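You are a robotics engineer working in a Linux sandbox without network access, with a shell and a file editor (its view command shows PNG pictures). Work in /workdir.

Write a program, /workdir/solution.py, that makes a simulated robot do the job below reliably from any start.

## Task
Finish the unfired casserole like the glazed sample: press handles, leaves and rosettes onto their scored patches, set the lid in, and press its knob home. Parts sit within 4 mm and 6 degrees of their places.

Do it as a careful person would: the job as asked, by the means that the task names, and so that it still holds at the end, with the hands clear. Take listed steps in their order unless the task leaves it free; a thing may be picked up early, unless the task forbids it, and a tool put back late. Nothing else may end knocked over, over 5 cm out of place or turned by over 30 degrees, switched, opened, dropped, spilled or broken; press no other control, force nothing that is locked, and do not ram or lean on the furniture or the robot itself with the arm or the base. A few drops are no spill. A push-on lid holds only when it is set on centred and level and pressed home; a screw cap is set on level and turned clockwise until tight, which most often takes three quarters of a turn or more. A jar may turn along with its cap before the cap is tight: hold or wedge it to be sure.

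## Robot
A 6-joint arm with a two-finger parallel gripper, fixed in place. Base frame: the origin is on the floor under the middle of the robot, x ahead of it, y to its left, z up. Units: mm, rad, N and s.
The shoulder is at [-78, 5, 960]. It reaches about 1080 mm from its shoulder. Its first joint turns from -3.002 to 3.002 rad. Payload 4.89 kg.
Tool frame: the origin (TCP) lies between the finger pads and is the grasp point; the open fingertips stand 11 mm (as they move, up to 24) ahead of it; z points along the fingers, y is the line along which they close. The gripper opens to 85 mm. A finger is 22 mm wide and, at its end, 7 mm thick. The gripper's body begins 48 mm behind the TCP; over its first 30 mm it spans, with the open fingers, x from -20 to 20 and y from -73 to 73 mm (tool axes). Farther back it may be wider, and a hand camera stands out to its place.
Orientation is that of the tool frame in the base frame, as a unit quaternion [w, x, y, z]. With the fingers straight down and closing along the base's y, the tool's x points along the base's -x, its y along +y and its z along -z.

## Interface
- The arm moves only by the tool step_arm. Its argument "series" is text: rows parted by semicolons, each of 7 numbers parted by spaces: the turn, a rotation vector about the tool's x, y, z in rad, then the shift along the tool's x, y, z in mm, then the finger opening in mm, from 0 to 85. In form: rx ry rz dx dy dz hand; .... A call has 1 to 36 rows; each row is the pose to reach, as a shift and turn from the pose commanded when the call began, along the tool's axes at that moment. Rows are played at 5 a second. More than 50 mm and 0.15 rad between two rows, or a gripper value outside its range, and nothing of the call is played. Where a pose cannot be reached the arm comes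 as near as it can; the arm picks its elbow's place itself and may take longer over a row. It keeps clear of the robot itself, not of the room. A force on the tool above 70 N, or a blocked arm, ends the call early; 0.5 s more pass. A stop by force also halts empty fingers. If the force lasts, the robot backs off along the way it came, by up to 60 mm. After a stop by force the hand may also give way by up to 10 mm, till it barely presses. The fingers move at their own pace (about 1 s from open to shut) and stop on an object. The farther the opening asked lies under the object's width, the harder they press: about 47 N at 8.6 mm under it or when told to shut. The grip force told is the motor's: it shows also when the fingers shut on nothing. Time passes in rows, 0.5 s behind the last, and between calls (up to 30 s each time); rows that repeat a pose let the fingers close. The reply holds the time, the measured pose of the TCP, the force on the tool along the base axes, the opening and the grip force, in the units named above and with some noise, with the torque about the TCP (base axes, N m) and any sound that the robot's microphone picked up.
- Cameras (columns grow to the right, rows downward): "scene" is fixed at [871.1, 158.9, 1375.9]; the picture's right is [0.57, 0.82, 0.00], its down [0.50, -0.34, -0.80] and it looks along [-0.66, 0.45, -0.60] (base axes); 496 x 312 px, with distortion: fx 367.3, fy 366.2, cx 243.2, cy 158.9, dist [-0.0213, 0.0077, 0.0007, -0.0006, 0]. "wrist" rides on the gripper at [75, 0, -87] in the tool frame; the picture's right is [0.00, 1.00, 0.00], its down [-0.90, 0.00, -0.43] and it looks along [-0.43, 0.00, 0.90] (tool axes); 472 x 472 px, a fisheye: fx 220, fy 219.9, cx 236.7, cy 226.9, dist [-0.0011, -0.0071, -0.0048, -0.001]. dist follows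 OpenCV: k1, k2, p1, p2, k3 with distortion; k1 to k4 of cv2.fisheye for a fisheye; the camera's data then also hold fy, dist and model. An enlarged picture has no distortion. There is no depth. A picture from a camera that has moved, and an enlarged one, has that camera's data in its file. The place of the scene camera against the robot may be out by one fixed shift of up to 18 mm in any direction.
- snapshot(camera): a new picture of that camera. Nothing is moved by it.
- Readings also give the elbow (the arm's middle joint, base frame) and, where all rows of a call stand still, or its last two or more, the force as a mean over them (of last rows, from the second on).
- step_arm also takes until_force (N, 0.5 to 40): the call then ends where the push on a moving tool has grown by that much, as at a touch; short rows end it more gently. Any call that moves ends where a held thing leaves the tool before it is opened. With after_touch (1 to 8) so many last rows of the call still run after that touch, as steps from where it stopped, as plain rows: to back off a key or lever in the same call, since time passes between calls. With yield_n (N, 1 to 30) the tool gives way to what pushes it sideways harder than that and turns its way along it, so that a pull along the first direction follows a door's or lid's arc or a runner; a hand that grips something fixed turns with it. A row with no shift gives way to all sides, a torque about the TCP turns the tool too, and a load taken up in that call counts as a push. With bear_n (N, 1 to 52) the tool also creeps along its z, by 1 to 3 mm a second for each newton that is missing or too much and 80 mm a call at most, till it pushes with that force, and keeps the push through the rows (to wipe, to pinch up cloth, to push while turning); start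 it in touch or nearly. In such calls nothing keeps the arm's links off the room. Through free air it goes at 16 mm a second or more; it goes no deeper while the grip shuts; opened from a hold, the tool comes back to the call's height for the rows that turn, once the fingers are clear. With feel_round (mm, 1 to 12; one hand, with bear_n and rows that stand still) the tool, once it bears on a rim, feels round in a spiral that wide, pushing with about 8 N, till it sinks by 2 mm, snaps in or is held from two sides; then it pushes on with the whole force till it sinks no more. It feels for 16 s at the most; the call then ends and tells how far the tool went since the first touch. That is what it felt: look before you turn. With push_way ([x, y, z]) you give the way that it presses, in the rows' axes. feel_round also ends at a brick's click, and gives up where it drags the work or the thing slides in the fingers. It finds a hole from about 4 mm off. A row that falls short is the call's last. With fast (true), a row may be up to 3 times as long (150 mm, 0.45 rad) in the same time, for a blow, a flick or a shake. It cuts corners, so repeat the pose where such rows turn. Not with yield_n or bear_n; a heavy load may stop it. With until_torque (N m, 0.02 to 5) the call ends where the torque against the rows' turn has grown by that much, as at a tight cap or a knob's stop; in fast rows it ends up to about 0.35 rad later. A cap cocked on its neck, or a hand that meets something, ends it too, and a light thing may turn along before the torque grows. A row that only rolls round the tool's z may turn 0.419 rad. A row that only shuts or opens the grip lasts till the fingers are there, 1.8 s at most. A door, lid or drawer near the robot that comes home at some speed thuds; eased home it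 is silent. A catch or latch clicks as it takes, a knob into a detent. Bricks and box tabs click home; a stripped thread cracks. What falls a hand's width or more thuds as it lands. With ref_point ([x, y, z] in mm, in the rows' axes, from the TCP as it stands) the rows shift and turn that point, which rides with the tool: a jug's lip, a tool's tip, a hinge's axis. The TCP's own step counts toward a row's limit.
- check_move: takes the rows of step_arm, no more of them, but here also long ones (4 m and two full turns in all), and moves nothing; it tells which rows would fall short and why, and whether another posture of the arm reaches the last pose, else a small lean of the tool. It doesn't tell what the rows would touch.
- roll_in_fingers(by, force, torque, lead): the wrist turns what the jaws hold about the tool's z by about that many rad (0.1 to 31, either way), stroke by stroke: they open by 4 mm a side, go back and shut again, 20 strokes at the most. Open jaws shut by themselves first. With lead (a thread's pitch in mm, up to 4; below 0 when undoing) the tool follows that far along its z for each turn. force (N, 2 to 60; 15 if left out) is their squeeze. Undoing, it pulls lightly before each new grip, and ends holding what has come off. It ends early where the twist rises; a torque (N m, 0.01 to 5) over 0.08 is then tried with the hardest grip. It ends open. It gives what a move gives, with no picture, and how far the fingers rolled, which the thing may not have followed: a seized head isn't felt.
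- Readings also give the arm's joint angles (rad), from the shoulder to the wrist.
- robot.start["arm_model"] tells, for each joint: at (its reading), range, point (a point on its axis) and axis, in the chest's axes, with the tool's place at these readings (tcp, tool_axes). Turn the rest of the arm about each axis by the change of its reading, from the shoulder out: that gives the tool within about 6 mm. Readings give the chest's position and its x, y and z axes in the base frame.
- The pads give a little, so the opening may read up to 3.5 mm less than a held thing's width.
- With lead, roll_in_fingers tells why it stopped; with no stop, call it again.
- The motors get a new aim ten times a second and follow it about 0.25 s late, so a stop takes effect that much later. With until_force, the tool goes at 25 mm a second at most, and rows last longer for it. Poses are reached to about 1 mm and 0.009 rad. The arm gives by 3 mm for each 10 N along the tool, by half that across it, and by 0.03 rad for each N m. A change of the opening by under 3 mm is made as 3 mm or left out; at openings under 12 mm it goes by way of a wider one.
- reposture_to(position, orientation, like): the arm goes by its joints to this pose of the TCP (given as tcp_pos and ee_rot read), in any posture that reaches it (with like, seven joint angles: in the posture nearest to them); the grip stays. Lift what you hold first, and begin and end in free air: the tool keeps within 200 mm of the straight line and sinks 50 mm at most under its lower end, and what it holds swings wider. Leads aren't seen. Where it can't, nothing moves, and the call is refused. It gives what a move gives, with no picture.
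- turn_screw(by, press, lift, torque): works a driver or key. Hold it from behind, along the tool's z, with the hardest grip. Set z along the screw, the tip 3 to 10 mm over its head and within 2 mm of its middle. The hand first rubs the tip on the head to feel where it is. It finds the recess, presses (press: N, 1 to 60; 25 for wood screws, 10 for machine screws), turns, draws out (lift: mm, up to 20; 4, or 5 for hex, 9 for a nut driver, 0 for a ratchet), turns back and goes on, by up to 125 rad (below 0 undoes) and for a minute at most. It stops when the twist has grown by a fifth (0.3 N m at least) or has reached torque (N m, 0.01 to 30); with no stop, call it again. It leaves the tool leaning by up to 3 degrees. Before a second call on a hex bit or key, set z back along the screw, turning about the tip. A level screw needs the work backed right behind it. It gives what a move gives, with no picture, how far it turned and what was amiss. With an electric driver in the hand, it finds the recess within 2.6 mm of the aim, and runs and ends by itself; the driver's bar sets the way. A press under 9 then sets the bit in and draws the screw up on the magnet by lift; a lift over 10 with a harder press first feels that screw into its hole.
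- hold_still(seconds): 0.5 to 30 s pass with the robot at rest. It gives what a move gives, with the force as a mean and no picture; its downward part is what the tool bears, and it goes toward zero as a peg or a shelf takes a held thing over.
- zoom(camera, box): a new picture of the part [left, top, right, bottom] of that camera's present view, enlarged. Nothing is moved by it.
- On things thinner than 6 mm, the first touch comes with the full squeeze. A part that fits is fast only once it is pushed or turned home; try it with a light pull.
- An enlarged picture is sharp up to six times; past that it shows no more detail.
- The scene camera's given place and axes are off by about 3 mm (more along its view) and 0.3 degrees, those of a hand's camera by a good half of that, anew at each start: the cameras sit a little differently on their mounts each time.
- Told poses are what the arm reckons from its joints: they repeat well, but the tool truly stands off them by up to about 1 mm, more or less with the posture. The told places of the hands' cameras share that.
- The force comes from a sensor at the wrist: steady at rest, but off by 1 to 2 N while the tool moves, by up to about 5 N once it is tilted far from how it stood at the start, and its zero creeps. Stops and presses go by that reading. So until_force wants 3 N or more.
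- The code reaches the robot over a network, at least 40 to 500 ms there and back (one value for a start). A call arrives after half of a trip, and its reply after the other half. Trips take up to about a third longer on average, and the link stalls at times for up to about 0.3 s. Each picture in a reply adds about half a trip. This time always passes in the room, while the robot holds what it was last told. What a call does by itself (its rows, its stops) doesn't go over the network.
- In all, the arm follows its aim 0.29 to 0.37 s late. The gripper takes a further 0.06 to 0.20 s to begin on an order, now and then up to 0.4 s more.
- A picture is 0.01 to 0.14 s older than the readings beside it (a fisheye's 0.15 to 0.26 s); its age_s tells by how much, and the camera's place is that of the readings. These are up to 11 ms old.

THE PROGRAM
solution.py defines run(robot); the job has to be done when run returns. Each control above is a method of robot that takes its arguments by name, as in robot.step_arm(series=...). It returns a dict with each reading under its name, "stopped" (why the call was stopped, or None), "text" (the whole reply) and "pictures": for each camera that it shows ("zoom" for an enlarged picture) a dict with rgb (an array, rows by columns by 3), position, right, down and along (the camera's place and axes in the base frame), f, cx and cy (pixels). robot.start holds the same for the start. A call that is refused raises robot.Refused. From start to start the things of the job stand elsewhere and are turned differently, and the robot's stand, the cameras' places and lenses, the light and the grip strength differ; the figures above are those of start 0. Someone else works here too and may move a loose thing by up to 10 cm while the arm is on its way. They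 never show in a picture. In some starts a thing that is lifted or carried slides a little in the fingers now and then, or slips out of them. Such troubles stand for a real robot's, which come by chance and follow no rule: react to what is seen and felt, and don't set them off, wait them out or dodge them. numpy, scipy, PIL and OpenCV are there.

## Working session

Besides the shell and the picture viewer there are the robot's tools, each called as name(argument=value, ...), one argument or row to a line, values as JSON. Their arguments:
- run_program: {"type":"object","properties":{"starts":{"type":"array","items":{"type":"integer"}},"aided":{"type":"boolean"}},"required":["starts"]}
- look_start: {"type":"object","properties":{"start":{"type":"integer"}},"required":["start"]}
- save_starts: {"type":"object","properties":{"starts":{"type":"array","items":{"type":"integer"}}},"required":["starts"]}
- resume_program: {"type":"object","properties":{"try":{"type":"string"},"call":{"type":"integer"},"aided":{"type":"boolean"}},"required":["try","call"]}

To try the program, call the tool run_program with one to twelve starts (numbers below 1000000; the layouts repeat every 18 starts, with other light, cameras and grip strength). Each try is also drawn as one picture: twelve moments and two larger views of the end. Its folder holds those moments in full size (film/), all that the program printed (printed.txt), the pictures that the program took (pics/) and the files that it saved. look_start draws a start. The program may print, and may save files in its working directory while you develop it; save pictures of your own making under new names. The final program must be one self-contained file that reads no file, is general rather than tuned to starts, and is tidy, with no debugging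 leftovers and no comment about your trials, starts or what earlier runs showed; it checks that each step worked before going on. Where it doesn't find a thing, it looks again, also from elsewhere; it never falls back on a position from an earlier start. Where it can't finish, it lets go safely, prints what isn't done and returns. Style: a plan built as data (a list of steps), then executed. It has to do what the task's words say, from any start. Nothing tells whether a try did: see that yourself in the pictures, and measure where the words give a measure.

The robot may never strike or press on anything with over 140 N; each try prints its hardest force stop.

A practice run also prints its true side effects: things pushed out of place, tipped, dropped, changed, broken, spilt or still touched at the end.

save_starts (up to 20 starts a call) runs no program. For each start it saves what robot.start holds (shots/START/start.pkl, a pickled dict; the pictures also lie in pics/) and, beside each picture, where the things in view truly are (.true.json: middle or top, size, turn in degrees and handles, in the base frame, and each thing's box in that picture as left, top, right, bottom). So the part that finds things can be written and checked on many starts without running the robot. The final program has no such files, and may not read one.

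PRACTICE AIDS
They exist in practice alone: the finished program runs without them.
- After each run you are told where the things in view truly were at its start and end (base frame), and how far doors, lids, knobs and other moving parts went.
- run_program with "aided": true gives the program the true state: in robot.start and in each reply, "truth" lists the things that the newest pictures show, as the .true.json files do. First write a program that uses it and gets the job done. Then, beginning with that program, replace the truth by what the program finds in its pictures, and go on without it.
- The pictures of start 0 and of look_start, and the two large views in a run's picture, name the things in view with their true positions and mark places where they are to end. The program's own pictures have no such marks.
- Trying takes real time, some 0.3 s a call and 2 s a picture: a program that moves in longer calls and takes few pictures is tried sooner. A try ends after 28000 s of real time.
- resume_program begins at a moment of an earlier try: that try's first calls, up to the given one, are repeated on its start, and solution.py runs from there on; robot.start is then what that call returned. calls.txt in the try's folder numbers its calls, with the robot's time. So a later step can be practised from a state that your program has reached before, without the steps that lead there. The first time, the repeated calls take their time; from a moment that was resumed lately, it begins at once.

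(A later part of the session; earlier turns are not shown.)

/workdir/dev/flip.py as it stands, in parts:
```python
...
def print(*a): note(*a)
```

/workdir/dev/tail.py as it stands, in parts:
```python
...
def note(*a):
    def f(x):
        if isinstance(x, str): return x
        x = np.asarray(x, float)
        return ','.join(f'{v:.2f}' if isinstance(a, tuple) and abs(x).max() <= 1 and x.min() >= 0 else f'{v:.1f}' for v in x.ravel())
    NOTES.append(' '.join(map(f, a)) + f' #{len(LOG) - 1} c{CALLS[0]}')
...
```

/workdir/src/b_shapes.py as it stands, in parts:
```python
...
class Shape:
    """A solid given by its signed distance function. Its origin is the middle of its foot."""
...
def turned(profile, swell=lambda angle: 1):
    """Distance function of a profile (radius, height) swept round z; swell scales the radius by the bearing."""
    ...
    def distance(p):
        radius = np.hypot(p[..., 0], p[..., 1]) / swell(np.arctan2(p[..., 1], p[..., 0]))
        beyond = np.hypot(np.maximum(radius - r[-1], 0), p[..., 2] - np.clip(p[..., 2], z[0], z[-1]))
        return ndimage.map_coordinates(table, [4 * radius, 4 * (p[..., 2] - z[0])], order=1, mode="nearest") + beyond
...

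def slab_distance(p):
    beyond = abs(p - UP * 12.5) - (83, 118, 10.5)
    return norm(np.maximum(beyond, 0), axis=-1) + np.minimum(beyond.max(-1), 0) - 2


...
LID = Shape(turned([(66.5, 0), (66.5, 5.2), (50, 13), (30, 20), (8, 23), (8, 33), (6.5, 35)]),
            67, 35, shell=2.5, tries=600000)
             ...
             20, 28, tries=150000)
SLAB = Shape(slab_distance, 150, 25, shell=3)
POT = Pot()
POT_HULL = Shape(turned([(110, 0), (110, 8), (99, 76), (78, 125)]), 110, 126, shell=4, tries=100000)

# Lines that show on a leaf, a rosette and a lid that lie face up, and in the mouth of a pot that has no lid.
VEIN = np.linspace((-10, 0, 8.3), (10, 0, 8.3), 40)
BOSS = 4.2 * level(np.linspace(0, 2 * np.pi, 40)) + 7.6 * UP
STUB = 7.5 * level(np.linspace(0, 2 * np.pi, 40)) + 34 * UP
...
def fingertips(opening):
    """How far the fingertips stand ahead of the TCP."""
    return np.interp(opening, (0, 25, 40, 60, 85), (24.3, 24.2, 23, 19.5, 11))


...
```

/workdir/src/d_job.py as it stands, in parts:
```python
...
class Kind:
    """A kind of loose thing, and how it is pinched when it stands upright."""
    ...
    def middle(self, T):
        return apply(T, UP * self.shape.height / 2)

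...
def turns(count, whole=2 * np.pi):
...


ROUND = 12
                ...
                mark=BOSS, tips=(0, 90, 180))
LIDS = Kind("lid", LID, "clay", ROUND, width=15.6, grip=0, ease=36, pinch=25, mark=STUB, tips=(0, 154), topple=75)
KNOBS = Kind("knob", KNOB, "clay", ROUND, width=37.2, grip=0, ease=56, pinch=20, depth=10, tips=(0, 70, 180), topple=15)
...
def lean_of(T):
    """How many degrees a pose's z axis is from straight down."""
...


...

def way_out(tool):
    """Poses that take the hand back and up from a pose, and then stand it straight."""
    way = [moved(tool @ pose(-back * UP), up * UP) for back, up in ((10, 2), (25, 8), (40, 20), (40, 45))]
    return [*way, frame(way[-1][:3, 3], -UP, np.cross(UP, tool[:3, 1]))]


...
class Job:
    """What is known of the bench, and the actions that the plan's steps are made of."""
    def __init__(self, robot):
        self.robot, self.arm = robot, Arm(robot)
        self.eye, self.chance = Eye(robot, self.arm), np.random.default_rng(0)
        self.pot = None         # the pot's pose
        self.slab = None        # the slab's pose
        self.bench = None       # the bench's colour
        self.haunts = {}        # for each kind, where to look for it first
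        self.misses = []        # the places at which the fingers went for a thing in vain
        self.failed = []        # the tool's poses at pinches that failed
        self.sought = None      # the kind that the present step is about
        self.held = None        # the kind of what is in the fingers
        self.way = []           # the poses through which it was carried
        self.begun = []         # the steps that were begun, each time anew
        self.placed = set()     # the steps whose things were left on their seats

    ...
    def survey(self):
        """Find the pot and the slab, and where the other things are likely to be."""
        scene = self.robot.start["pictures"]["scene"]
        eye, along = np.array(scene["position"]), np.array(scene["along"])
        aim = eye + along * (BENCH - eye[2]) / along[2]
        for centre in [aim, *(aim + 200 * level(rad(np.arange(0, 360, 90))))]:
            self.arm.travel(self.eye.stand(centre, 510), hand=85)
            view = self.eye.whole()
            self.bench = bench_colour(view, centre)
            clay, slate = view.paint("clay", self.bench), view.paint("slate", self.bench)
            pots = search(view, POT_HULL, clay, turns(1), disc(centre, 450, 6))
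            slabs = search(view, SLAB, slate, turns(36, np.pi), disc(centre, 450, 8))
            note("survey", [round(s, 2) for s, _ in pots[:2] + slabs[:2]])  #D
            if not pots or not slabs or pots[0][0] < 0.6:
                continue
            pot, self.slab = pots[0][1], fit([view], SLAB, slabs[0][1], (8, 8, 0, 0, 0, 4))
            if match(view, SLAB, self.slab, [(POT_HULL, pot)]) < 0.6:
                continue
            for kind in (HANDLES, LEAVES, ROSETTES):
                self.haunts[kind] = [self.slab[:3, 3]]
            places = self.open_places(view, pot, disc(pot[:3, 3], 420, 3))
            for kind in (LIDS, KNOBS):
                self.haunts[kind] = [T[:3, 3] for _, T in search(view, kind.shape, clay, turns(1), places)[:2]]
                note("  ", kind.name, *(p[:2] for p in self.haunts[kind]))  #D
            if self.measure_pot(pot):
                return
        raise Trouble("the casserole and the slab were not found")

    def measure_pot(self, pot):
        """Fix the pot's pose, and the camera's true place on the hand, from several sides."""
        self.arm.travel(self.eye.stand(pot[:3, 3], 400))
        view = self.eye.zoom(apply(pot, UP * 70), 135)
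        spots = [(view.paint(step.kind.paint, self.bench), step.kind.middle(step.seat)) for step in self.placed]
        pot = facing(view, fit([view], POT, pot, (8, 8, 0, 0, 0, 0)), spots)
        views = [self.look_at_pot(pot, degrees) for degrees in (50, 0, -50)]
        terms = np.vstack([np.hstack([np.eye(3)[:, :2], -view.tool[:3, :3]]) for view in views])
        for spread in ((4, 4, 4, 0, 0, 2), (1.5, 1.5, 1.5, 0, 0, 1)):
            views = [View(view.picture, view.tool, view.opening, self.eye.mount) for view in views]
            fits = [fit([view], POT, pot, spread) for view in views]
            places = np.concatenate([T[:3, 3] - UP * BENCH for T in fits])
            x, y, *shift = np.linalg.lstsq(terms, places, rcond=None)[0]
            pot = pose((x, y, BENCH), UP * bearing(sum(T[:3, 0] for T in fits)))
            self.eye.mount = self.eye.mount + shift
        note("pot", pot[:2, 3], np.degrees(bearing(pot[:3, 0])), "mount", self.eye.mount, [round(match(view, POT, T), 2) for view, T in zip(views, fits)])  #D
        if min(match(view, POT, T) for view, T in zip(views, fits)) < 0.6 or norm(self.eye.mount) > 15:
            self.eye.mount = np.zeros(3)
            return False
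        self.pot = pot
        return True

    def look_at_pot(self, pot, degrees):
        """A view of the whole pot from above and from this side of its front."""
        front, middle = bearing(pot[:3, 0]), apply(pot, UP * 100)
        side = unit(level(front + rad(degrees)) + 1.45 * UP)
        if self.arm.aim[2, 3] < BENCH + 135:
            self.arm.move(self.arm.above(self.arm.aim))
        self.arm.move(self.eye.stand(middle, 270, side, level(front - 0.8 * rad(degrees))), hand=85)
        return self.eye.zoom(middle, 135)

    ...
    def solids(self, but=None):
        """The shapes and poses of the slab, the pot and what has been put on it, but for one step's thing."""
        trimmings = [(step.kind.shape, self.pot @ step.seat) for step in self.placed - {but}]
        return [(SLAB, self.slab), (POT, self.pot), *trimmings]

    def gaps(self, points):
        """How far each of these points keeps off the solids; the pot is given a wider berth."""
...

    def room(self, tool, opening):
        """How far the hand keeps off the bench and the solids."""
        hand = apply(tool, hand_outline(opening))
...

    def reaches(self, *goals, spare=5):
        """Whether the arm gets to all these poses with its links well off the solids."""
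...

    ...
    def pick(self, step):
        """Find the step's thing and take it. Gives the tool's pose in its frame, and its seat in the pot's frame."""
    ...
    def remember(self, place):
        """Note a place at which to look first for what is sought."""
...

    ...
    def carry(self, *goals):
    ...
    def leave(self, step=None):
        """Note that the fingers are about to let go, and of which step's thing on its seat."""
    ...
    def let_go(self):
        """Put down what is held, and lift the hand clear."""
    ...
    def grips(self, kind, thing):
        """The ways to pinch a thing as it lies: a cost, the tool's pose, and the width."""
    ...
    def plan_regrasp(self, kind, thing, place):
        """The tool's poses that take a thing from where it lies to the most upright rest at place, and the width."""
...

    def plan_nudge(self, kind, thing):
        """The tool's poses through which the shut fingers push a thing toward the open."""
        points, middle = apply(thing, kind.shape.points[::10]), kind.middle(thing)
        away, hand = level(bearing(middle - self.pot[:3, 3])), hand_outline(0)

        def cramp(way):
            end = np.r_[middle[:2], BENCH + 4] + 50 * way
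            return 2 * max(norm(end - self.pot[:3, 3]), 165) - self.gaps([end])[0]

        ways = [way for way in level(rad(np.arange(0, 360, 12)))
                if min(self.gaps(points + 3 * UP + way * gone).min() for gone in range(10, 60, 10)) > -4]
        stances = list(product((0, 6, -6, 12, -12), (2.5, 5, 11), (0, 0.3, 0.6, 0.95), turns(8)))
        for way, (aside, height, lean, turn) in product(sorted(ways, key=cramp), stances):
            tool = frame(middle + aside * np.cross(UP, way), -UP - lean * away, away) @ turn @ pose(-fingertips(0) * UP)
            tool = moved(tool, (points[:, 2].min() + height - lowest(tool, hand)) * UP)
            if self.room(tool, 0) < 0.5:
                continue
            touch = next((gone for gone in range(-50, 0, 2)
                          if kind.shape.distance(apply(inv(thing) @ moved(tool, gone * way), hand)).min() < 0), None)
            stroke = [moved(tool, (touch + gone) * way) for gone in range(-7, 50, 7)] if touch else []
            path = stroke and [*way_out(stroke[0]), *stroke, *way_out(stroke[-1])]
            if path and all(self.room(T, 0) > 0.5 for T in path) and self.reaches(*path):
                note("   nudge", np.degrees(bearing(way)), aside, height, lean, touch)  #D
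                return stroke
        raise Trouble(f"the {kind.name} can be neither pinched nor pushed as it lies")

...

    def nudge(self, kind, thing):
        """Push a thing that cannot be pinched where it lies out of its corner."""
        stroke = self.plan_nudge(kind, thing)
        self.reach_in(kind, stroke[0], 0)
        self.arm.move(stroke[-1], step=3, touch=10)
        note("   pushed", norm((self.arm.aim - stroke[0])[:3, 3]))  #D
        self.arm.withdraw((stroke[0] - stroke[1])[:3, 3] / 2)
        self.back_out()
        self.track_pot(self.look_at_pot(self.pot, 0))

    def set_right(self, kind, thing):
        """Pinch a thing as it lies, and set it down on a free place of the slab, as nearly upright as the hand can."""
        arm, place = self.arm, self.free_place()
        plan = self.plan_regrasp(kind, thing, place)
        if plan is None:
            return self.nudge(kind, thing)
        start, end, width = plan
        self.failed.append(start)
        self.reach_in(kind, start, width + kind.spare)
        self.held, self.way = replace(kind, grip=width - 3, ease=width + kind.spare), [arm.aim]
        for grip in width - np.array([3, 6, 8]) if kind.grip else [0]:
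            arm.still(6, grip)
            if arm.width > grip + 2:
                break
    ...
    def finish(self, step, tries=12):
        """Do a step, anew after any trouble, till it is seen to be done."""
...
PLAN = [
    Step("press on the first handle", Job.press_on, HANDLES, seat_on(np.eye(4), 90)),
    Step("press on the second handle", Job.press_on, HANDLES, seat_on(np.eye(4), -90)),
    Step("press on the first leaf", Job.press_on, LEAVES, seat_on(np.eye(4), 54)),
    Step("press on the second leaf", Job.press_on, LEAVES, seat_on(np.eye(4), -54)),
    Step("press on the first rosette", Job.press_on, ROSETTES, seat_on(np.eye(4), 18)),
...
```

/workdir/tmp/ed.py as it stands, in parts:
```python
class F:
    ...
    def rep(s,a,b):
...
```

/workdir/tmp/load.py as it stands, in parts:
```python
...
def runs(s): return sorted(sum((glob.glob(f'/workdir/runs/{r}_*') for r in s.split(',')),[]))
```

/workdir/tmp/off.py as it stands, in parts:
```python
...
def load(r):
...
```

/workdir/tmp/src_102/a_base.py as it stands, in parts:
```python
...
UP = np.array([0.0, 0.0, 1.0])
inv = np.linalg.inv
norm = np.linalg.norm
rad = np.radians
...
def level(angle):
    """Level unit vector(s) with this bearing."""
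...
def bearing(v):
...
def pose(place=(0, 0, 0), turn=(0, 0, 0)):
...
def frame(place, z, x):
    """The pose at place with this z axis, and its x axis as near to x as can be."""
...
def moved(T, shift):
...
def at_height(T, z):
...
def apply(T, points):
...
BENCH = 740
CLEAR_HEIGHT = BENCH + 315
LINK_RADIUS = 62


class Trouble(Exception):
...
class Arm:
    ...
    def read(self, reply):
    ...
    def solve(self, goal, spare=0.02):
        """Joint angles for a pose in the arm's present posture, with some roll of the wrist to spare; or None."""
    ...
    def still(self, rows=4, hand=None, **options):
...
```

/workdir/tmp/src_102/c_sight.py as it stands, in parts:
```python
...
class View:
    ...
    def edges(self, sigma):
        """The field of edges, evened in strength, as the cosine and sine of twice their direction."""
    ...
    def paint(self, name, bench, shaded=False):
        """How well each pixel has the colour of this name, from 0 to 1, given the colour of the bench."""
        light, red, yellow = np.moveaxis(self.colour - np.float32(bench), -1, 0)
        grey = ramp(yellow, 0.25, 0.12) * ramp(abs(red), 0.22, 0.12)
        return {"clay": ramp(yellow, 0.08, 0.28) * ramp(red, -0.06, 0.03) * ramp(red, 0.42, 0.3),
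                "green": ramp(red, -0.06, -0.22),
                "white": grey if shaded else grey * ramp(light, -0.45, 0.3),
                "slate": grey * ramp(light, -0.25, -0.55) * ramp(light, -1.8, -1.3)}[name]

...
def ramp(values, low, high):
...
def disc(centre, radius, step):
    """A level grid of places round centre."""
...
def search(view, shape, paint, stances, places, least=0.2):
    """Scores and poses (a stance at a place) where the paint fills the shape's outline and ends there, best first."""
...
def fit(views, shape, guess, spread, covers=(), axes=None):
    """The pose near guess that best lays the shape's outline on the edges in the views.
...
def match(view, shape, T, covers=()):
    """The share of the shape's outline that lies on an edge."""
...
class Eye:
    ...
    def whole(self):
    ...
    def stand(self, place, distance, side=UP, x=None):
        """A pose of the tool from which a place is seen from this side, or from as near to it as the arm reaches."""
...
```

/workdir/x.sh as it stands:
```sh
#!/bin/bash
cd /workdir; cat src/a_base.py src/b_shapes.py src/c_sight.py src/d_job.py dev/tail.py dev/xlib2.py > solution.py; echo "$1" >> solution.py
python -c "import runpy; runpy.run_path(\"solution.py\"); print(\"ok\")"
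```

View /workdir/runs/104_start102/film.png

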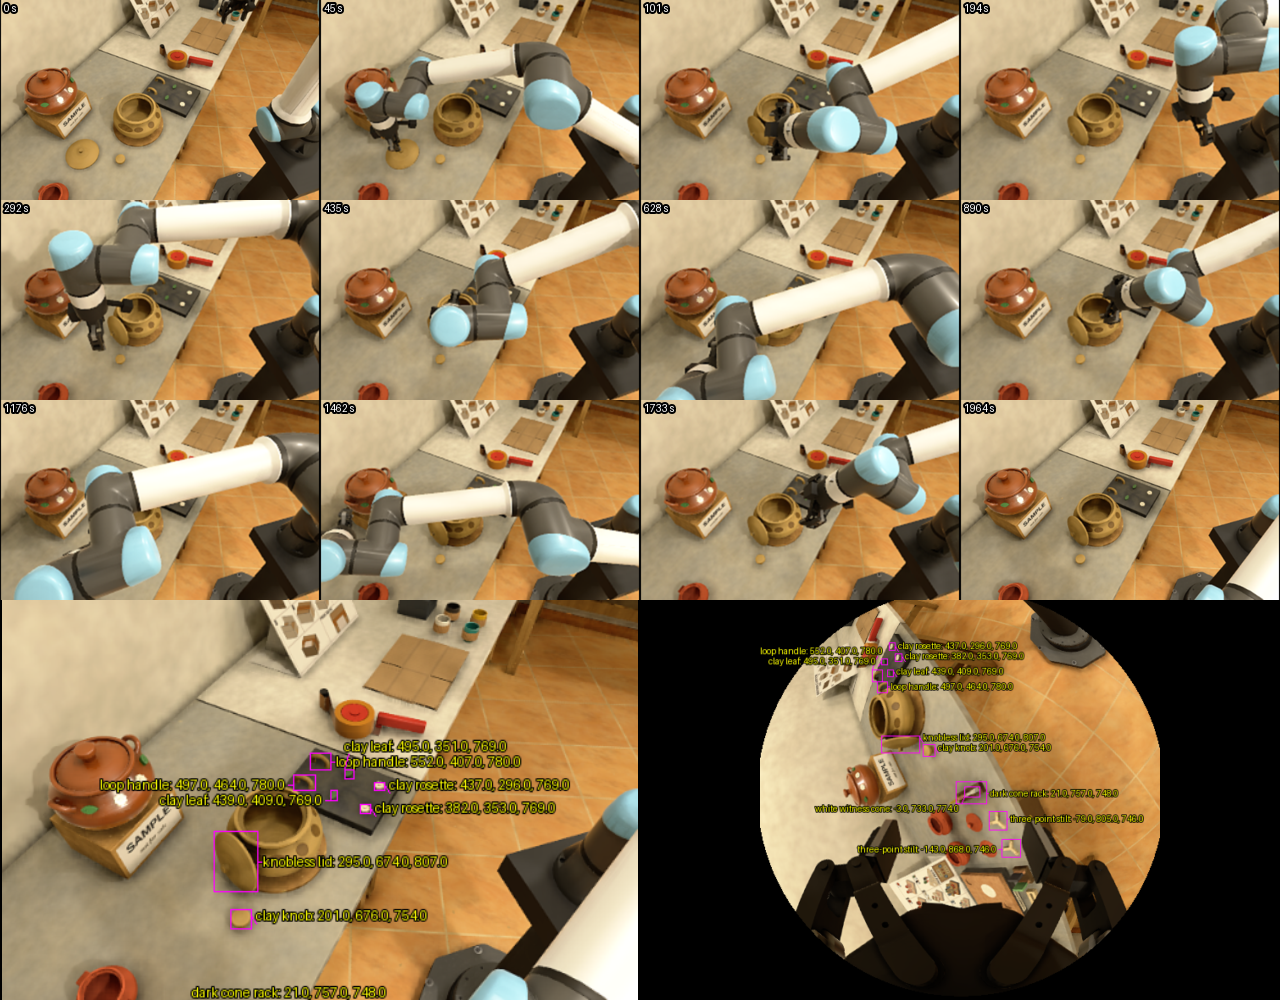

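```bash
cd /workdir/tmp && cat > e106.py <<'E'
from ed import *
with F('src/b_shapes.py') as f:
    f.rep('''def slab_distance(p):
    beyond = abs(p - UP * 12.5) - (83, 118, 10.5)
    return norm(np.maximum(beyond, 0), axis=-1) + np.minimum(beyond.max(-1), 0) - 2
''','''def block(p, size):
    """Distance from a block of this size with slightly rounded edges."""
    beyond = abs(p - UP * size[2] / 2) - np.array(size) / 2 + 2
    return norm(np.maximum(beyond, 0), axis=-1) + np.minimum(beyond.max(-1), 0) - 2
''')
    f.rep('SLAB = Shape(slab_distance, 150, 25, shell=3)','SLAB = Shape(lambda p: block(p, (170, 240, 25)), 150, 25, shell=3)')
    f.rep('''shell=4, tries=100000)
''','''shell=4, tries=100000)
SAMPLE = Shape(turned([(68, 110), (87, 133), (99, 159), (98, 181), (72, 214), (78, 224), (10, 240), (19, 262)]),
               100, 262, shell=4)
SAMPLE_HULL = Shape(lambda p: np.minimum(block(p, (180, 200, 115)), SAMPLE.distance(p) - 10), 140, 272, tries=10000)
''')
with F('src/c_sight.py') as f:
    f.rep('''                "green": ''','''                "glaze": ramp(red, 0.25, 0.4),
                "green": ''')
with F('src/d_job.py') as f:
    f.rep('''LIDS = Kind("lid", LID, "clay", ROUND, width=15.6, grip=0, ease=36, pinch=25, mark=STUB, tips=(0, 154), topple=75)''',
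          '''LIDS = Kind("lid", LID, "clay", ROUND, width=15.6, grip=0, ease=36, pinch=25, mark=STUB, tips=(0, 70, 154), topple=75)''')
    f.rep('''        self.bench = None ''','''        self.sample = []        # the shape and the pose of the glazed sample on its plinth, if it is near
        self.bench = None ''')
    f.rep('''            if self.measure_pot(pot):
                return
''','''            if self.measure_pot(pot):
                return self.find_sample()
''')
    f.rep('''        views = [self.look_at_pot(pot, degrees) for degrees in (50, 0, -50)]''','''        views = [self.look_at_pot(pot, degrees) for degrees in (-50, 0, 50)]''')
    f.rep('''    def look_at_pot(self''','''    def find_sample(self):
        """Look past the pot for the glazed sample, which the arm has to keep off."""
        for degrees in (50, 0, -50):
            self.look_at_pot(self.pot, degrees)
            view, places = self.eye.whole(), disc(self.pot[:3, 3], 500, 10)
            for _, guess in search(view, SAMPLE, view.paint("glaze", self.bench), turns(1), places, least=0.15):
                seen = fit([view], SAMPLE, guess, (12, 12, 0, 0, 0, 0))
                note("sample", apply(inv(self.pot), seen[:3, 3])[:2], match(view, SAMPLE, seen))  #D
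                if match(view, SAMPLE, seen) > 0.5 and norm((seen - self.pot)[:3, 3]) > 220:
                    self.sample = [(SAMPLE_HULL, frame(seen[:3, 3], UP, self.pot[:3, 0]))]
                    return

    def look_at_pot(self''')
    f.rep('''of the slab, the pot and what has been put on it, but''','''of the sample, the slab, the pot and what is on it, but''')
    f.rep('''return [(SLAB, self.slab), (POT, self.pot), *trimmings]''','''return [(SLAB, self.slab), (POT, self.pot), *trimmings, *self.sample]''')
    f.rep('''for gone in range(-50, 0, 2)
''','''for gone in range(-kind.shape.radius - 36, 0, 2)
''')
    f.rep('''            path = stroke and [*way_out(stroke[0]), *stroke, *way_out(stroke[-1])]
            if path and all(self.room(T, 0) > 0.5 for T in path) and self.reaches(*path):
''','''            if stroke and self.is_free(stroke):
''')
    f.rep('''    def plan_nudge(self''','''    def is_free(self, stroke):
        """Whether the shut fingers can get to these poses, through them and away."""
        path = [*way_out(stroke[0]), *stroke, *way_out(stroke[-1])]
        return all(self.room(T, 0) > 0.5 for T in path) and self.reaches(*path)

    def plan_rocking(self, lid, place):
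        """The tool's poses through which the shut fingers rock a lid on its back till its rim can be pinched."""
        stub, outward = apply(lid, UP * LID.height), self.arm.outward(lid[:3, 3])
        for side in level(bearing(outward) + rad([0, 40, -40, 80, -80, 120, -120])):
            tools = (frame(stub + 42 * side, lean * outward - UP, -outward) for lean in (0, 0.3, 0.6))
            strokes = ([moved(T @ pose(-fingertips(0) * UP), up * UP) for up in range(75, 0, -14)] for T in tools)
            stroke = next(filter(self.is_free, strokes), None)
            if stroke and self.plan_regrasp(LIDS, frame(stub, -UP - side / 2, side) @ pose(-UP * LID.height), place):
                note("   rock", np.degrees(bearing(side)))  #D
                return stroke
        return None

    def plan_nudge(self''')
    f.rep('''    def nudge(self, kind, thing):
        """Push a thing that cannot be pinched where it lies out of its corner."""
        stroke = self.plan_nudge(kind, thing)
''','''    def nudge(self, kind, thing, place):
        """Push a thing that cannot be pinched as it lies."""
        on_back = kind is LIDS and lean_of(thing) < 40
        stroke = on_back and self.plan_rocking(thing, place) or self.plan_nudge(kind, thing)
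''')
    f.rep('return self.nudge(kind, thing)','return self.nudge(kind, thing, place)')
E
python e106.py; cd /workdir; cat >> dev/xlib2.py <<'E'
def flip(job, seed=0, i=6):
    job.placed = set(PLAN[:i]); job.begun = list(job.placed)
    job.survey(); arm = job.arm; step = PLAN[i]; job.sought = step.kind
    rng = np.random.default_rng(int(job.pot[0, 3] * 1000) + seed)
    hold, seat = job.pick(step)
    thing = arm.aim @ inv(hold)
    over = at_height(thing, BENCH + 148 + 23 * (i == 7))
    end = at_height(over, 0); end[:3, 3] = job.pot[:3, 3] + level(bearing(thing[:3, 3] - job.pot[:3, 3])) * rng.uniform(60, 170)
    job.carry(over @ hold, at_height(end, over[2, 3]) @ hold)
    job.leave()
    with suppress(Slipped): arm.still(12, 60)
    job.remember(end[:3, 3]); job.let_go(); job.begun.append(step)
    print(step.text, 'OK' if job.finish(step, 6) else 'FAILED')
E
./x.sh 'def body(j): flip(j)'; for s in 66 67 68 69 70 71; do grep -n "found lid" runs/093_start$s/notes.txt | head -1; done
```

```text
ok
62:   found lid 277.2,818.1,740.0 0.00 #110 c269
53:   found lid 164.3,916.4,740.0 0.00 #95 c235
58:   found lid 232.9,859.9,740.0 0.00 #103 c249
51:   found lid 162.2,773.9,740.0 0.00 #91 c221
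48:   found lid 77.3,832.6,740.0 0.00 #87 c208
47:   found lid 253.0,904.9,740.0 0.00 #85 c200
```

resume_program(
  try="093_start66",
  call=269,
)

```text
start 66: the program ran to its end; ended at 687 s after 88 calls; force stops 0; side effects: none; picture: runs/106_start66/film.png
truly, at the start (base frame, mm): loop handle middle [497.0, 464.0, 780.0], turned 44.0 degrees; loop handle middle [552.0, 407.0, 780.0], turned 44.0 degrees; clay leaf middle [439.0, 409.0, 769.0], turned -46.0 degrees; clay leaf middle [495.0, 351.0, 769.0], turned -46.0 degrees; clay rosette middle [382.0, 353.0, 769.0], turned -46.0 degrees; clay rosette middle [437.0, 296.0, 769.0], turned -46.0 degrees; knobless lid middle [277.0, 818.0, 757.0], turned 151.0 degrees; clay knob middle [201.0, 676.0, 754.0], turned -179.0 degrees; unfired casserole middle [350.0, 569.0, 803.0], turned -45.0 degrees; slate slab middle [467.0, 380.0, 752.0], turned -46.0 degrees; glazed sample middle [491.0, 880.0, 929.0], turned -45.0 degrees
truly, at the end (base frame, mm): loop handle middle [275.0, 634.0, 844.0], turned 46.0 degrees; loop handle middle [417.0, 499.0, 844.0], turned 46.0 degrees; clay leaf middle [257.0, 580.0, 836.0], turned -98.0 degrees; clay leaf middle [361.0, 478.0, 836.0], turned 10.0 degrees; clay rosette middle [305.0, 486.0, 835.0], turned 63.0 degrees; clay rosette middle [266.0, 524.0, 836.0], turned 28.0 degrees; knobless lid middle [346.0, 567.0, 873.0], turned 117.0 degrees; clay knob middle [201.0, 676.0, 754.0], turned -179.0 degrees; unfired casserole middle [346.0, 567.0, 803.0], turned -44.0 degrees; slate slab middle [467.0, 380.0, 752.0], turned -46.0 degrees; glazed sample middle [491.0, 880.0, 929.0], turned -45.0 degrees
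truly, parts that move: brown carton left wall turns from 90 (shut) to 0 (open) degrees: 2 at the start, 2 to 2 on the way, 2 at the end; brown carton left bottom flap turns from 90 (shut) to 0 (open) degrees: 0 at the start, 0 to 0 on the way, 0 at the end
set the lid in OK #34 c86
```

resume_program(
  try="093_start67",
  call=235,
)

```text
start 67: the program ran to its end; ended at 1090 s after 196 calls; force stops 0; side effects: none; picture: runs/107_start67/film.png
truly, at the start (base frame, mm): loop handle middle [444.0, 605.0, 780.0], turned 45.0 degrees; loop handle middle [500.0, 548.0, 780.0], turned 45.0 degrees; clay leaf middle [387.0, 548.0, 769.0], turned -45.0 degrees; clay leaf middle [444.0, 491.0, 769.0], turned -45.0 degrees; clay rosette middle [331.0, 491.0, 769.0], turned -45.0 degrees; clay rosette middle [387.0, 435.0, 769.0], turned -45.0 degrees; knobless lid middle [164.0, 916.0, 757.0], turned 65.0 degrees; clay knob middle [57.0, 639.0, 754.0], turned -125.0 degrees
truly, at the end (base frame, mm): loop handle middle [173.0, 743.0, 843.0], turned 45.0 degrees; loop handle middle [312.0, 605.0, 843.0], turned 45.0 degrees; clay leaf middle [257.0, 584.0, 836.0], turned -170.0 degrees; clay leaf middle [152.0, 687.0, 836.0], turned -99.0 degrees; clay rosette middle [161.0, 631.0, 835.0], turned 28.0 degrees; clay rosette middle [199.0, 592.0, 835.0], turned 63.0 degrees; knobless lid middle [166.0, 952.0, 757.0], turned -44.0 degrees; clay knob middle [57.0, 639.0, 754.0], turned -125.0 degrees; slate slab middle [416.0, 520.0, 752.0], turned -45.0 degrees; unfired casserole middle [241.0, 673.0, 803.0], turned -45.0 degrees; red tape gun middle [562.0, 342.0, 769.0], turned 55.0 degrees; glazed sample middle [385.0,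 986.0, 929.0], turned -45.0 degrees
set the lid in: the lid can be neither pinched nor pushed as it lies #41 c81
set the lid in: the lid can be neither pinched nor pushed as it lies #56 c103
set the lid in: the lid can be neither pinched nor pushed as it lies #71 c125
set the lid in: the lid can be neither pinched nor pushed as it lies #86 c147
set the lid in: the lid can be neither pinched nor pushed as it lies #102 c170
set the lid in: the lid can be neither pinched nor pushed as it lies #118 c193
set the lid in FAILED #118 c194
```

resume_program(
  try="093_start68",
  call=249,
)

```text
start 68: the program ran to its end; ended at 631 s after 67 calls; force stops 0; side effects: none; picture: runs/108_start68/film.png
truly, at the start (base frame, mm): loop handle middle [507.0, 522.0, 780.0], turned 43.0 degrees; loop handle middle [561.0, 464.0, 780.0], turned 43.0 degrees; clay leaf middle [448.0, 467.0, 769.0], turned -47.0 degrees; clay leaf middle [503.0, 409.0, 769.0], turned -47.0 degrees; clay rosette middle [390.0, 412.0, 769.0], turned -47.0 degrees; clay rosette middle [445.0, 354.0, 769.0], turned -47.0 degrees; knobless lid middle [233.0, 861.0, 757.0], turned -110.0 degrees; clay knob middle [56.0, 659.0, 754.0], turned -39.0 degrees; white witness cone middle [-38.0, 768.0, 774.0], turned -45.0 degrees
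truly, at the end (base frame, mm): loop handle middle [382.0, 537.0, 844.0], turned 45.0 degrees; loop handle middle [245.0, 675.0, 844.0], turned 44.0 degrees; clay leaf middle [327.0, 516.0, 836.0], turned -169.0 degrees; clay leaf middle [223.0, 619.0, 836.0], turned 81.0 degrees; clay rosette middle [232.0, 563.0, 835.0], turned 28.0 degrees; clay rosette middle [271.0, 524.0, 835.0], turned 62.0 degrees; knobless lid middle [313.0, 605.0, 873.0], turned 11.0 degrees; clay knob middle [56.0, 659.0, 754.0], turned -39.0 degrees; unfired casserole middle [312.0, 605.0, 803.0], turned -45.0 degrees; slate slab middle [476.0, 438.0, 752.0], turned -47.0 degrees; glazed sample middle [456.0, 916.0, 929.0], turned -45.0 degrees; sample plinth middle [456.0, 916.0, 795.0], turned -45.0 degrees
truly, parts that move: brown carton left wall turns from 90 (shut) to 0 (open) degrees: 2 at the start, 2 to 2 on the way, 2 at the end
set the lid in OK #30 c65
```

resume_program(
  try="093_start69",
  call=221,
)

```text
start 69: the program ran to its end; ended at 473 s after 21 calls; force stops 0; side effects: none; picture: runs/109_start69/film.png
truly, at the start (base frame, mm): loop handle middle [558.0, 583.0, 780.0], turned 46.0 degrees; loop handle middle [615.0, 527.0, 780.0], turned 46.0 degrees; clay leaf middle [502.0, 525.0, 769.0], turned -44.0 degrees; clay leaf middle [559.0, 470.0, 769.0], turned -44.0 degrees; clay rosette middle [446.0, 468.0, 769.0], turned -44.0 degrees; clay rosette middle [504.0, 412.0, 769.0], turned -44.0 degrees; knobless lid middle [162.0, 774.0, 757.0], turned 59.0 degrees; clay knob middle [311.0, 534.0, 754.0], turned -57.0 degrees
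truly, at the end (base frame, mm): loop handle middle [315.0, 744.0, 844.0], turned 45.0 degrees; loop handle middle [455.0, 605.0, 843.0], turned 46.0 degrees; clay leaf middle [398.0, 585.0, 836.0], turned -170.0 degrees; clay leaf middle [296.0, 688.0, 837.0], turned 82.0 degrees; clay rosette middle [342.0, 594.0, 835.0], turned 63.0 degrees; knobless lid middle [217.0, 820.0, 757.0], turned 61.0 degrees; clay knob middle [311.0, 534.0, 754.0], turned -57.0 degrees; yellow witness cone middle [84.0, 890.0, 774.0], turned -45.0 degrees; white witness cone middle [33.0, 839.0, 774.0], turned -45.0 degrees; dark cone rack middle [57.0, 863.0, 748.0], turned 45.0 degrees; little red lid middle [32.0, 965.0, 753.0], turned -45.0 degrees; unfired casserole middle [384.0, 674.0, 803.0], turned -45.0 degrees; three-point stilt middle [-44.0, 911.0, 746.0], turned -45.0 degrees; little red pot middle [158.0, 1030.0, 769.0], turned -45.0 degrees; little red lid middle [-39.0, 1036.0, 753.0], turned -45.0 degrees; three-point stilt middle [-107.0, 974.0, 746.0], turned -45.0 degrees
truly, parts that move: brown carton left top flap turns from 90 (shut) to 0 (open) degrees: 0 at the start, 0 to 0 on the way, 0 at the end; brown carton left wall turns from 90 (shut) to 0 (open) degrees: 2 at the start, 2 to 2 on the way, 2 at the end; brown carton left bottom flap turns from 90 (shut) to 0 (open) degrees: 0 at the start, 0 to 0 on the way, 0 at the end; brown carton front bottom flap turns from 90 (shut) to 0 (open) degrees: 0 at the start, 0 to 0 on the way, 0 at the end
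Traceback (most recent call last):
  File "solution.py", line 1580, in run
    try: body(Job(R()))
         ~~~~^^^^^^^^^^
  File "solution.py", line 1620, in body
    def body(j): flip(j)
                 ~~~~^^^
  File "solution.py", line 1611, in flip
    hold, seat = job.pick(step)
                 ~~~~~~~~^^^^^^
  File "solution.py", line 1061, in pick
    self.take(kind, hold, start)
    ~~~~~~~~~^^^^^^^^^^^^^^^^^^^
  File "solution.py", line 1043, in take
    raise Trouble(f"the {kind.name} is not where it was")
<run_path>.Trouble: the lid is not where it was
 #10 c19
```

resume_program(
  try="093_start70",
  call=208,
)

```text
start 70: the program ran to its end; ended at 776 s after 93 calls; force stops 0; side effects: none; picture: runs/110_start70/film.png
truly, at the start (base frame, mm): loop handle middle [410.0, 578.0, 780.0], turned 45.0 degrees; loop handle middle [467.0, 521.0, 780.0], turned 45.0 degrees; clay leaf middle [354.0, 521.0, 769.0], turned -45.0 degrees; clay leaf middle [410.0, 465.0, 769.0], turned -45.0 degrees; clay rosette middle [297.0, 465.0, 769.0], turned -45.0 degrees; clay rosette middle [353.0, 408.0, 769.0], turned -45.0 degrees; knobless lid middle [76.0, 831.0, 757.0], turned -4.0 degrees; clay knob middle [58.0, 649.0, 754.0], turned -123.0 degrees; slate slab middle [382.0, 493.0, 752.0], turned -45.0 degrees; unfired casserole middle [244.0, 675.0, 803.0], turned -45.0 degrees; red tape gun middle [562.0, 342.0, 769.0], turned 55.0 degrees
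truly, at the end (base frame, mm): loop handle middle [312.0, 605.0, 844.0], turned 45.0 degrees; loop handle middle [162.0, 856.0, 747.0], turned 41.0 degrees; clay leaf middle [152.0, 687.0, 836.0], turned -99.0 degrees; clay leaf middle [257.0, 585.0, 836.0], turned -171.0 degrees; clay rosette middle [162.0, 632.0, 836.0], turned 27.0 degrees; clay rosette middle [202.0, 593.0, 836.0], turned 63.0 degrees; knobless lid middle [242.0, 674.0, 873.0], turned 152.0 degrees; clay knob middle [58.0, 649.0, 754.0], turned -123.0 degrees; unfired casserole middle [242.0, 674.0, 803.0], turned -45.0 degrees; slate slab middle [382.0, 493.0, 752.0], turned -45.0 degrees; glazed sample middle [385.0, 986.0, 929.0], turned -45.0 degrees; sample plinth middle [385.0, 986.0, 795.0], turned -45.0 degrees
truly, parts that move: brown carton left top flap turns from 90 (shut) to 0 (open) degrees: 0 at the start, 0 to 0 on the way, 0 at the end; brown carton left wall turns from 90 (shut) to 0 (open) degrees: 2 at the start, 2 to 2 on the way, 2 at the end; brown carton left bottom flap turns from 90 (shut) to 0 (open) degrees: 0 at the start, 0 to 0 on the way, 0 at the end
set the lid in OK #37 c91
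```

resume_program(
  try="093_start71",
  call=200,
)

```text
start 71: the program ran to its end; ended at 437 s after 23 calls; force stops 0; side effects: none; picture: runs/111_start71/film.png
truly, at the start (base frame, mm): loop handle middle [508.0, 531.0, 780.0], turned 48.0 degrees; loop handle middle [567.0, 477.0, 780.0], turned 48.0 degrees; clay leaf middle [454.0, 472.0, 769.0], turned -42.0 degrees; clay leaf middle [513.0, 418.0, 769.0], turned -42.0 degrees; clay rosette middle [400.0, 413.0, 769.0], turned -42.0 degrees; clay rosette middle [459.0, 359.0, 769.0], turned -42.0 degrees; knobless lid middle [253.0, 905.0, 757.0], turned 64.0 degrees; clay knob middle [187.0, 683.0, 754.0], turned -138.0 degrees; red tape gun middle [668.0, 306.0, 769.0], turned 55.0 degrees; slate slab middle [484.0, 445.0, 752.0], turned -42.0 degrees; brown carton left bottom flap middle [755.0, 69.0, 748.0], turned to 0.0 degrees (shut 90.0, open 0.0); brown carton left wall middle [810.0, 124.0, 748.0], turned to 2.0 degrees (shut 90.0, open 0.0); brown carton front bottom flap middle [770.0, 49.0, 742.0], turned to 0.0 degrees (shut 90.0, open 0.0)
truly, at the end (base frame, mm): loop handle middle [418.0, 570.0, 843.0], turned 45.0 degrees; loop handle middle [279.0, 709.0, 843.0], turned 45.0 degrees; clay leaf middle [362.0, 550.0, 836.0], turned -171.0 degrees; clay leaf middle [258.0, 652.0, 836.0], turned 81.0 degrees; clay rosette middle [307.0, 559.0, 835.0], turned 64.0 degrees; clay rosette middle [267.0, 599.0, 836.0], turned 27.0 degrees; knobless lid middle [192.0, 837.0, 757.0], turned 64.0 degrees; clay knob middle [187.0, 683.0, 754.0], turned -138.0 degrees; little red pot middle [122.0, 995.0, 769.0], turned -45.0 degrees; yellow witness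 cone middle [48.0, 854.0, 774.0], turned -45.0 degrees; sample plinth middle [491.0, 951.0, 795.0], turned -45.0 degrees; pink witness cone middle [23.0, 829.0, 774.0], turned -45.0 degrees; dark cone rack middle [21.0, 827.0, 748.0], turned 45.0 degrees; little red lid middle [-4.0, 930.0, 753.0], turned -45.0 degrees; glazed sample middle [491.0, 951.0, 929.0], turned -45.0 degrees; white witness cone middle [-3.0, 803.0, 774.0], turned -45.0 degrees
truly, parts that move: brown carton left bottom flap turns from 90 (shut) to 0 (open) degrees: 0 at the start, 0 to 0 on the way, 0 at the end; brown carton left wall turns from 90 (shut) to 0 (open) degrees: 2 at the start, 2 to 2 on the way, 2 at the end; brown carton front bottom flap turns from 90 (shut) to 0 (open) degrees: 0 at the start, 0 to 0 on the way, 0 at the end; brown carton left top flap turns from 90 (shut) to 0 (open) degrees: 0 at the start, 0 to 0 on the way, 0 at the end
Traceback (most recent call last):
  File "solution.py", line 1580, in run
    try: body(Job(R()))
         ~~~~^^^^^^^^^^
  File "solution.py", line 1620, in body
    def body(j): flip(j)
                 ~~~~^^^
  File "solution.py", line 1611, in flip
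    hold, seat = job.pick(step)
                 ~~~~~~~~^^^^^^
  File "solution.py", line 1061, in pick
    self.take(kind, hold, start)
    ~~~~~~~~~^^^^^^^^^^^^^^^^^^^
  File "solution.py", line 1043, in take
    raise Trouble(f"the {kind.name} is not where it was")
<run_path>.Trouble: the lid is not where it was
 #11 c21
```

```bash
cd /workdir && for r in 106_start66 107_start67 108_start68 110_start70; do echo "== $r"; grep -v "check\|^survey\|^pot\|^   lid\|^   knob\|in hand\|touch" runs/$r/notes.txt | cut -c1-130 | head -11; done; grep -h "^sample" runs/109*/notes.txt runs/111*/notes.txt; python - <<'E'
p='dev/xlib2.py'; s=open(p).read()
s=s.replace("    hold, seat = job.pick(step)\n","    try: hold, seat = job.pick(step)\n    except Trouble: job.let_go(); hold, seat = job.pick(step)\n")
open(p,'w').write(s)
E
```

```text
== 106_start66
sample -323.9,-120.4 0.69 #7 c13
   found lid 276.7,817.8,740.0 0.00 #9 c17
lid at 277.2,818.5,740.0 lean 0.00 15.9 45.9 #11 c22
   locate lid 306.4,728.5,762.9 4.6 1.1 0.99,0.93,0.97 #24 c46
   regrasp 341.0 -6.4 lean 0.00 -4.6 w 15.6 tip 0.00 room 5.6 #25 c48
   width 15.9 45.8 #25 c52
   down 0.50 #26 c63
   found lid 467.3,379.9,765.0 0.00 #28 c69
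lid at 468.2,380.1,765.0 lean 0.00 15.9 46.1 #30 c74
set the lid in OK #34 c86
== 107_start67
sample -329.5,-127.4 0.63 #7 c13
   found lid 164.7,916.4,740.0 0.00 #9 c17
lid at 164.0,916.2,740.0 lean 10.0 16.0 46.8 #11 c22
   locate lid 241.0,676.8,882.6 3.2 0.63 0.75,0.74,0.69 #25 c46
   locate lid 194.1,926.7,757.2 179.8 1.00 1.00,1.00,1.00 #27 c50
   nudge 144.0 12.0 2.5 0.00 -87.0 #28 c53
   pushed 55.9 #28 c58
   locate lid 166.5,953.2,757.3 179.8 1.00 1.00,1.00,1.00 #40 c79
set the lid in: the lid can be neither pinched nor pushed as it lies #41 c81
   locate lid 166.6,953.3,757.0 179.8 1.00 1.00,1.00,1.00 #55 c101
set the lid in: the lid can be neither pinched nor pushed as it lies #56 c103
== 108_start68
sample -325.0,-122.7 0.59 #7 c13
   found lid 233.1,859.7,740.0 0.00 #9 c17
lid at 232.8,860.5,740.0 lean 0.00 16.0 50.3 #11 c22
   locate lid 278.0,618.0,779.8 137.3 0.27 0.55,0.25 #22 c42
   locate lid 210.3,975.6,757.6 0.55 0.94 0.96,0.78,0.79 #24 c47
lid at 210.0,976.7,740.7 lean 25.0 16.0 50.6 #26 c52
set the lid in OK #30 c65
== 110_start70
sample -335.8,-124.5 0.60 #7 c13
   found lid 77.2,832.7,740.0 0.00 #9 c17
lid at 77.1,831.8,740.0 lean 0.00 15.9 43.9 #11 c22
   locate lid 241.9,676.4,878.1 2.8 0.64 0.89,0.64,0.68 #25 c45
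   locate lid 128.4,800.2,763.1 4.5 1.1 0.96,0.98,0.95 #27 c50
   regrasp 381.0 -6.3 lean 0.00 4.3 w 15.6 tip 0.00 room 28.8 #28 c52
   width 15.5 43.8 #28 c57
   down 2.1 #29 c68
   found lid 387.3,495.3,765.0 0.00 #31 c74
lid at 387.1,494.8,765.0 lean 0.00 15.5 43.9 #33 c79
set the lid in OK #37 c91
sample -319.9,-121.8 0.77 #7 c13
sample -322.2,-123.6 0.59 #7 c13
```

```bash
cd /workdir/tmp && cat > rock.py <<'E'
from load import *
import time
POTS={0:None}
def mk(s):
    class R: start=pickle.load(open(f'/workdir/shots/{s}/start.pkl','rb'))
    j=Job(R)
    r=[r for r in runs('093,087') if int(r.split('start')[1])%18==s][0]
    L=pickle.load(open(r+'/log.pkl','rb'))
    j.slab=[f for f in L[1]['fits'] if f[0]=='SLAB'][0][1]
    x,y,a=map(float,re.search(r'^pot ([-\d.]+),([-\d.]+) ([-\d.]+)',open(r+'/notes.txt').read(),re.M).groups())
    j.pot=pose((x,y,BENCH),UP*rad(a)); j.placed=set(PLAN[:6]); j.sample=[(SAMPLE_HULL,j.pot@pose((-325,-122,0)))]
    j.arm.angles=j.arm.solve(j.eye.stand(j.slab[:3,3],400)); return j
if __name__=='__main__':
  j=mk(13); place=apply(j.slab,UP*25)
  for stub in (np.array([194,927,740.]),np.array([166,953,740.]),np.array([274,851,740.])):
    out=j.arm.outward(stub)
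    for d in (0,40,-40,80,-80,120,-120):
        side=level(bearing(out)+rad(d)); t=time.time()
        tools=[frame(stub + 42 * side, lean * out - UP, -out) for lean in (0, 0.3, 0.6)]
        strokes=[[moved(T @ pose(-fingertips(0) * UP), up * UP) for up in range(75, 0, -14)] for T in tools]
        rest=frame(stub, -UP - side / 2, side) @ pose(-UP * LID.height)
        g=list(j.grips(LIDS,rest))
        print(stub[:2],d,[(j.is_free(s),j.arm.reaches(*s,*way_out(s[0]),spare=5)) for s in strokes],len(g),sum(j.arm.reaches(x[1],spare=5) for x in g[::8]),sum(j.reaches(x[1]) for x in g[::8]),j.plan_regrasp(LIDS,rest,place) is not None,round(time.time()-t,1))
E
python rock.py
```

```text
[194. 927.] 0 [(False, False), (False, False), (False, False)] 408 51 13 True 6.2
[194. 927.] 40 [(False, False), (False, False), (False, False)] 184 23 10 True 5.8
[194. 927.] -40 [(False, False), (False, False), (False, False)] 392 41 26 True 6.1
[194. 927.] 80 [(False, False), (False, False), (False, False)] 45 4 3 True 5.3
[194. 927.] -80 [(False, False), (False, False), (False, False)] 469 20 14 True 6.3
[194. 927.] 120 [(False, False), (False, False), (False, True)] 6 0 0 False 5.2
[194. 927.] -120 [(False, False), (False, False), (False, True)] 480 1 1 True 6.3
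[166. 953.] 0 [(False, False), (False, False), (False, False)] 461 58 20 True 6.1
[166. 953.] 40 [(False, False), (False, False), (False, False)] 286 36 8 True 6.0
[166. 953.] -40 [(False, False), (False, False), (False, False)] 463 49 28 True 6.6
[166. 953.] 80 [(False, False), (False, False), (False, False)] 76 9 4 True 5.2
[166. 953.] -80 [(False, False), (False, False), (False, False)] 480 21 15 True 6.4
[166. 953.] 120 [(False, False), (False, False), (False, False)] 46 0 0 False 5.3
[166. 953.] -120 [(False, False), (False, False), (False, False)] 480 1 1 False 10.8
[274. 851.] 0 [(False, False), (False, False), (False, True)] 20 3 2 True 5.2
[274. 851.] 40 [(False, False), (False, True), (False, True)] 104 8 8 True 5.3
[274. 851.] -40 [(False, False), (False, True), (False, True)] 165 17 15 True 5.4
[274. 851.] 80 [(True, True), (False, True), (False, True)] 83 7 7 True 5.4
[274. 851.] -80 [(False, True), (False, True), (False, True)] 321 12 12 True 5.7
[274. 851.] 120 [(False, True), (False, True), (False, True)] 59 5 5 True 5.0
[274. 851.] -120 [(False, True), (False, True), (False, True)] 280 6 6 True 5.6
```

```bash
cd /workdir/tmp && cat > e112.py <<'E'
from ed import *
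with F('src/a_base.py') as f:
    f.rep('''LINK_RADIUS = 62
''','''LINK_RADIUS = 62
PLUMB_REACH = 890       # how far out the arm reaches with its fingers straight down
''')
with F('src/d_job.py') as f:
    f.rep('''def way_out(tool):''','''def downward(place):
    """Straight down; or down and outward, at a place too far for that."""
    return max(norm(place[:2]) - PLUMB_REACH, 0) / 200 * level(bearing(place)) - UP


def way_out(tool):''')
    f.rep('frame(way[-1][:3, 3], -UP, np.cross','frame(way[-1][:3, 3], downward(way[-1][:3, 3]), np.cross')
    f.rep('165) - self.gaps([end])[0]','165) + 2 * max(norm(end[:2]), PLUMB_REACH) - self.gaps([end])[0]')
    f.rep('''            tool = frame(middle + aside * np.cross(UP, way), -UP - lean * away, away) @ turn @ pose(-fingertips(0) * UP)
''','''            tips = frame(middle + aside * np.cross(UP, way), downward(middle) - lean * away, away)
            tool = tips @ turn @ pose(-fingertips(0) * UP)
''')
    f.rep('''            end = np.r_[middle[:2], BENCH + 4] + 50 * way
            return 2 * max(norm(end - self.pot[:3, 3]), 165) + 2 * max(norm(end[:2]), PLUMB_REACH) - self.gaps([end])[0]
''','''            end = np.r_[middle[:2], BENCH + 4] + 50 * way
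            return max(norm(end - self.pot[:3, 3]), 165) + max(norm(end[:2]), PLUMB_REACH) - self.gaps([end])[0] / 2
''')
E
python e112.py; python rock.py | head -12; cd ..; ./x.sh 'def body(j): flip(j)'
```

```text
[194. 927.] 0 [(False, False), (True, True), (False, True)] 408 51 13 True 5.7
[194. 927.] 40 [(False, False), (True, True), (False, True)] 187 24 8 True 5.4
[194. 927.] -40 [(False, False), (True, True), (False, True)] 392 41 26 True 5.9
[194. 927.] 80 [(False, False), (True, True), (False, True)] 45 4 3 True 5.2
[194. 927.] -80 [(False, False), (True, True), (False, True)] 469 20 14 True 6.3
[194. 927.] 120 [(False, False), (True, True), (False, True)] 6 0 0 False 5.0
[194. 927.] -120 [(False, False), (False, True), (False, True)] 480 1 1 True 6.3
[166. 953.] 0 [(False, False), (False, False), (False, True)] 461 58 20 True 5.9
[166. 953.] 40 [(False, False), (False, False), (False, True)] 286 36 8 True 5.8
[166. 953.] -40 [(False, False), (False, False), (False, True)] 463 49 28 True 5.8
[166. 953.] 80 [(False, False), (True, True), (False, True)] 76 9 4 True 5.2
[166. 953.] -80 [(False, False), (True, True), (False, True)] 480 21 15 True 6.3
ok
```

resume_program(
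  try="093_start67",
  call=235,
)

```text
start 67: the program ran to its end; ended at 724 s after 117 calls; force stops 0; side effects: none; picture: runs/112_start67/film.png
truly, at the start (base frame, mm): loop handle middle [444.0, 605.0, 780.0], turned 45.0 degrees; loop handle middle [500.0, 548.0, 780.0], turned 45.0 degrees; clay leaf middle [387.0, 548.0, 769.0], turned -45.0 degrees; clay leaf middle [444.0, 491.0, 769.0], turned -45.0 degrees; clay rosette middle [331.0, 491.0, 769.0], turned -45.0 degrees; clay rosette middle [387.0, 435.0, 769.0], turned -45.0 degrees; knobless lid middle [164.0, 916.0, 757.0], turned 65.0 degrees; clay knob middle [57.0, 639.0, 754.0], turned -125.0 degrees
truly, at the end (base frame, mm): loop handle middle [173.0, 743.0, 843.0], turned 45.0 degrees; loop handle middle [312.0, 605.0, 843.0], turned 45.0 degrees; clay leaf middle [257.0, 584.0, 836.0], turned -170.0 degrees; clay leaf middle [152.0, 687.0, 836.0], turned -99.0 degrees; clay rosette middle [161.0, 631.0, 835.0], turned 28.0 degrees; clay rosette middle [199.0, 592.0, 835.0], turned 63.0 degrees; knobless lid middle [241.0, 673.0, 873.0], turned -71.0 degrees; clay knob middle [57.0, 639.0, 754.0], turned -125.0 degrees; unfired casserole middle [241.0, 673.0, 803.0], turned -45.0 degrees; slate slab middle [416.0, 520.0, 752.0], turned -45.0 degrees; glazed sample middle [385.0, 986.0, 929.0], turned -45.0 degrees
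set the lid in OK #50 c115
```

resume_program(
  try="093_start69",
  call=221,
)

```text
start 69: the program ran to its end; ended at 865 s after 182 calls; force stops 0; side effects: none; picture: runs/113_start69/film.png
truly, at the start (base frame, mm): loop handle middle [558.0, 583.0, 780.0], turned 46.0 degrees; loop handle middle [615.0, 527.0, 780.0], turned 46.0 degrees; clay leaf middle [502.0, 525.0, 769.0], turned -44.0 degrees; clay leaf middle [559.0, 470.0, 769.0], turned -44.0 degrees; clay rosette middle [446.0, 468.0, 769.0], turned -44.0 degrees; clay rosette middle [504.0, 412.0, 769.0], turned -44.0 degrees; knobless lid middle [162.0, 774.0, 757.0], turned 59.0 degrees; clay knob middle [311.0, 534.0, 754.0], turned -57.0 degrees
truly, at the end (base frame, mm): loop handle middle [316.0, 744.0, 844.0], turned 45.0 degrees; loop handle middle [455.0, 605.0, 843.0], turned 46.0 degrees; clay leaf middle [398.0, 585.0, 836.0], turned -170.0 degrees; clay leaf middle [296.0, 688.0, 837.0], turned 82.0 degrees; clay rosette middle [342.0, 594.0, 835.0], turned 63.0 degrees; clay rosette middle [304.0, 633.0, 835.0], turned 28.0 degrees; knobless lid middle [384.0, 674.0, 873.0], turned 18.0 degrees; clay knob middle [311.0, 534.0, 754.0], turned -57.0 degrees; unfired casserole middle [384.0, 674.0, 803.0], turned -45.0 degrees; slate slab middle [531.0, 497.0, 752.0], turned -44.0 degrees; glazed sample middle [527.0, 986.0, 929.0], turned -45.0 degrees; sample plinth middle [527.0, 986.0, 795.0], turned -45.0 degrees
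set the lid in: the fingers met something beside the lid #29 c59
set the lid in: the fingers met something beside the lid #46 c90
set the lid in OK #87 c180
```

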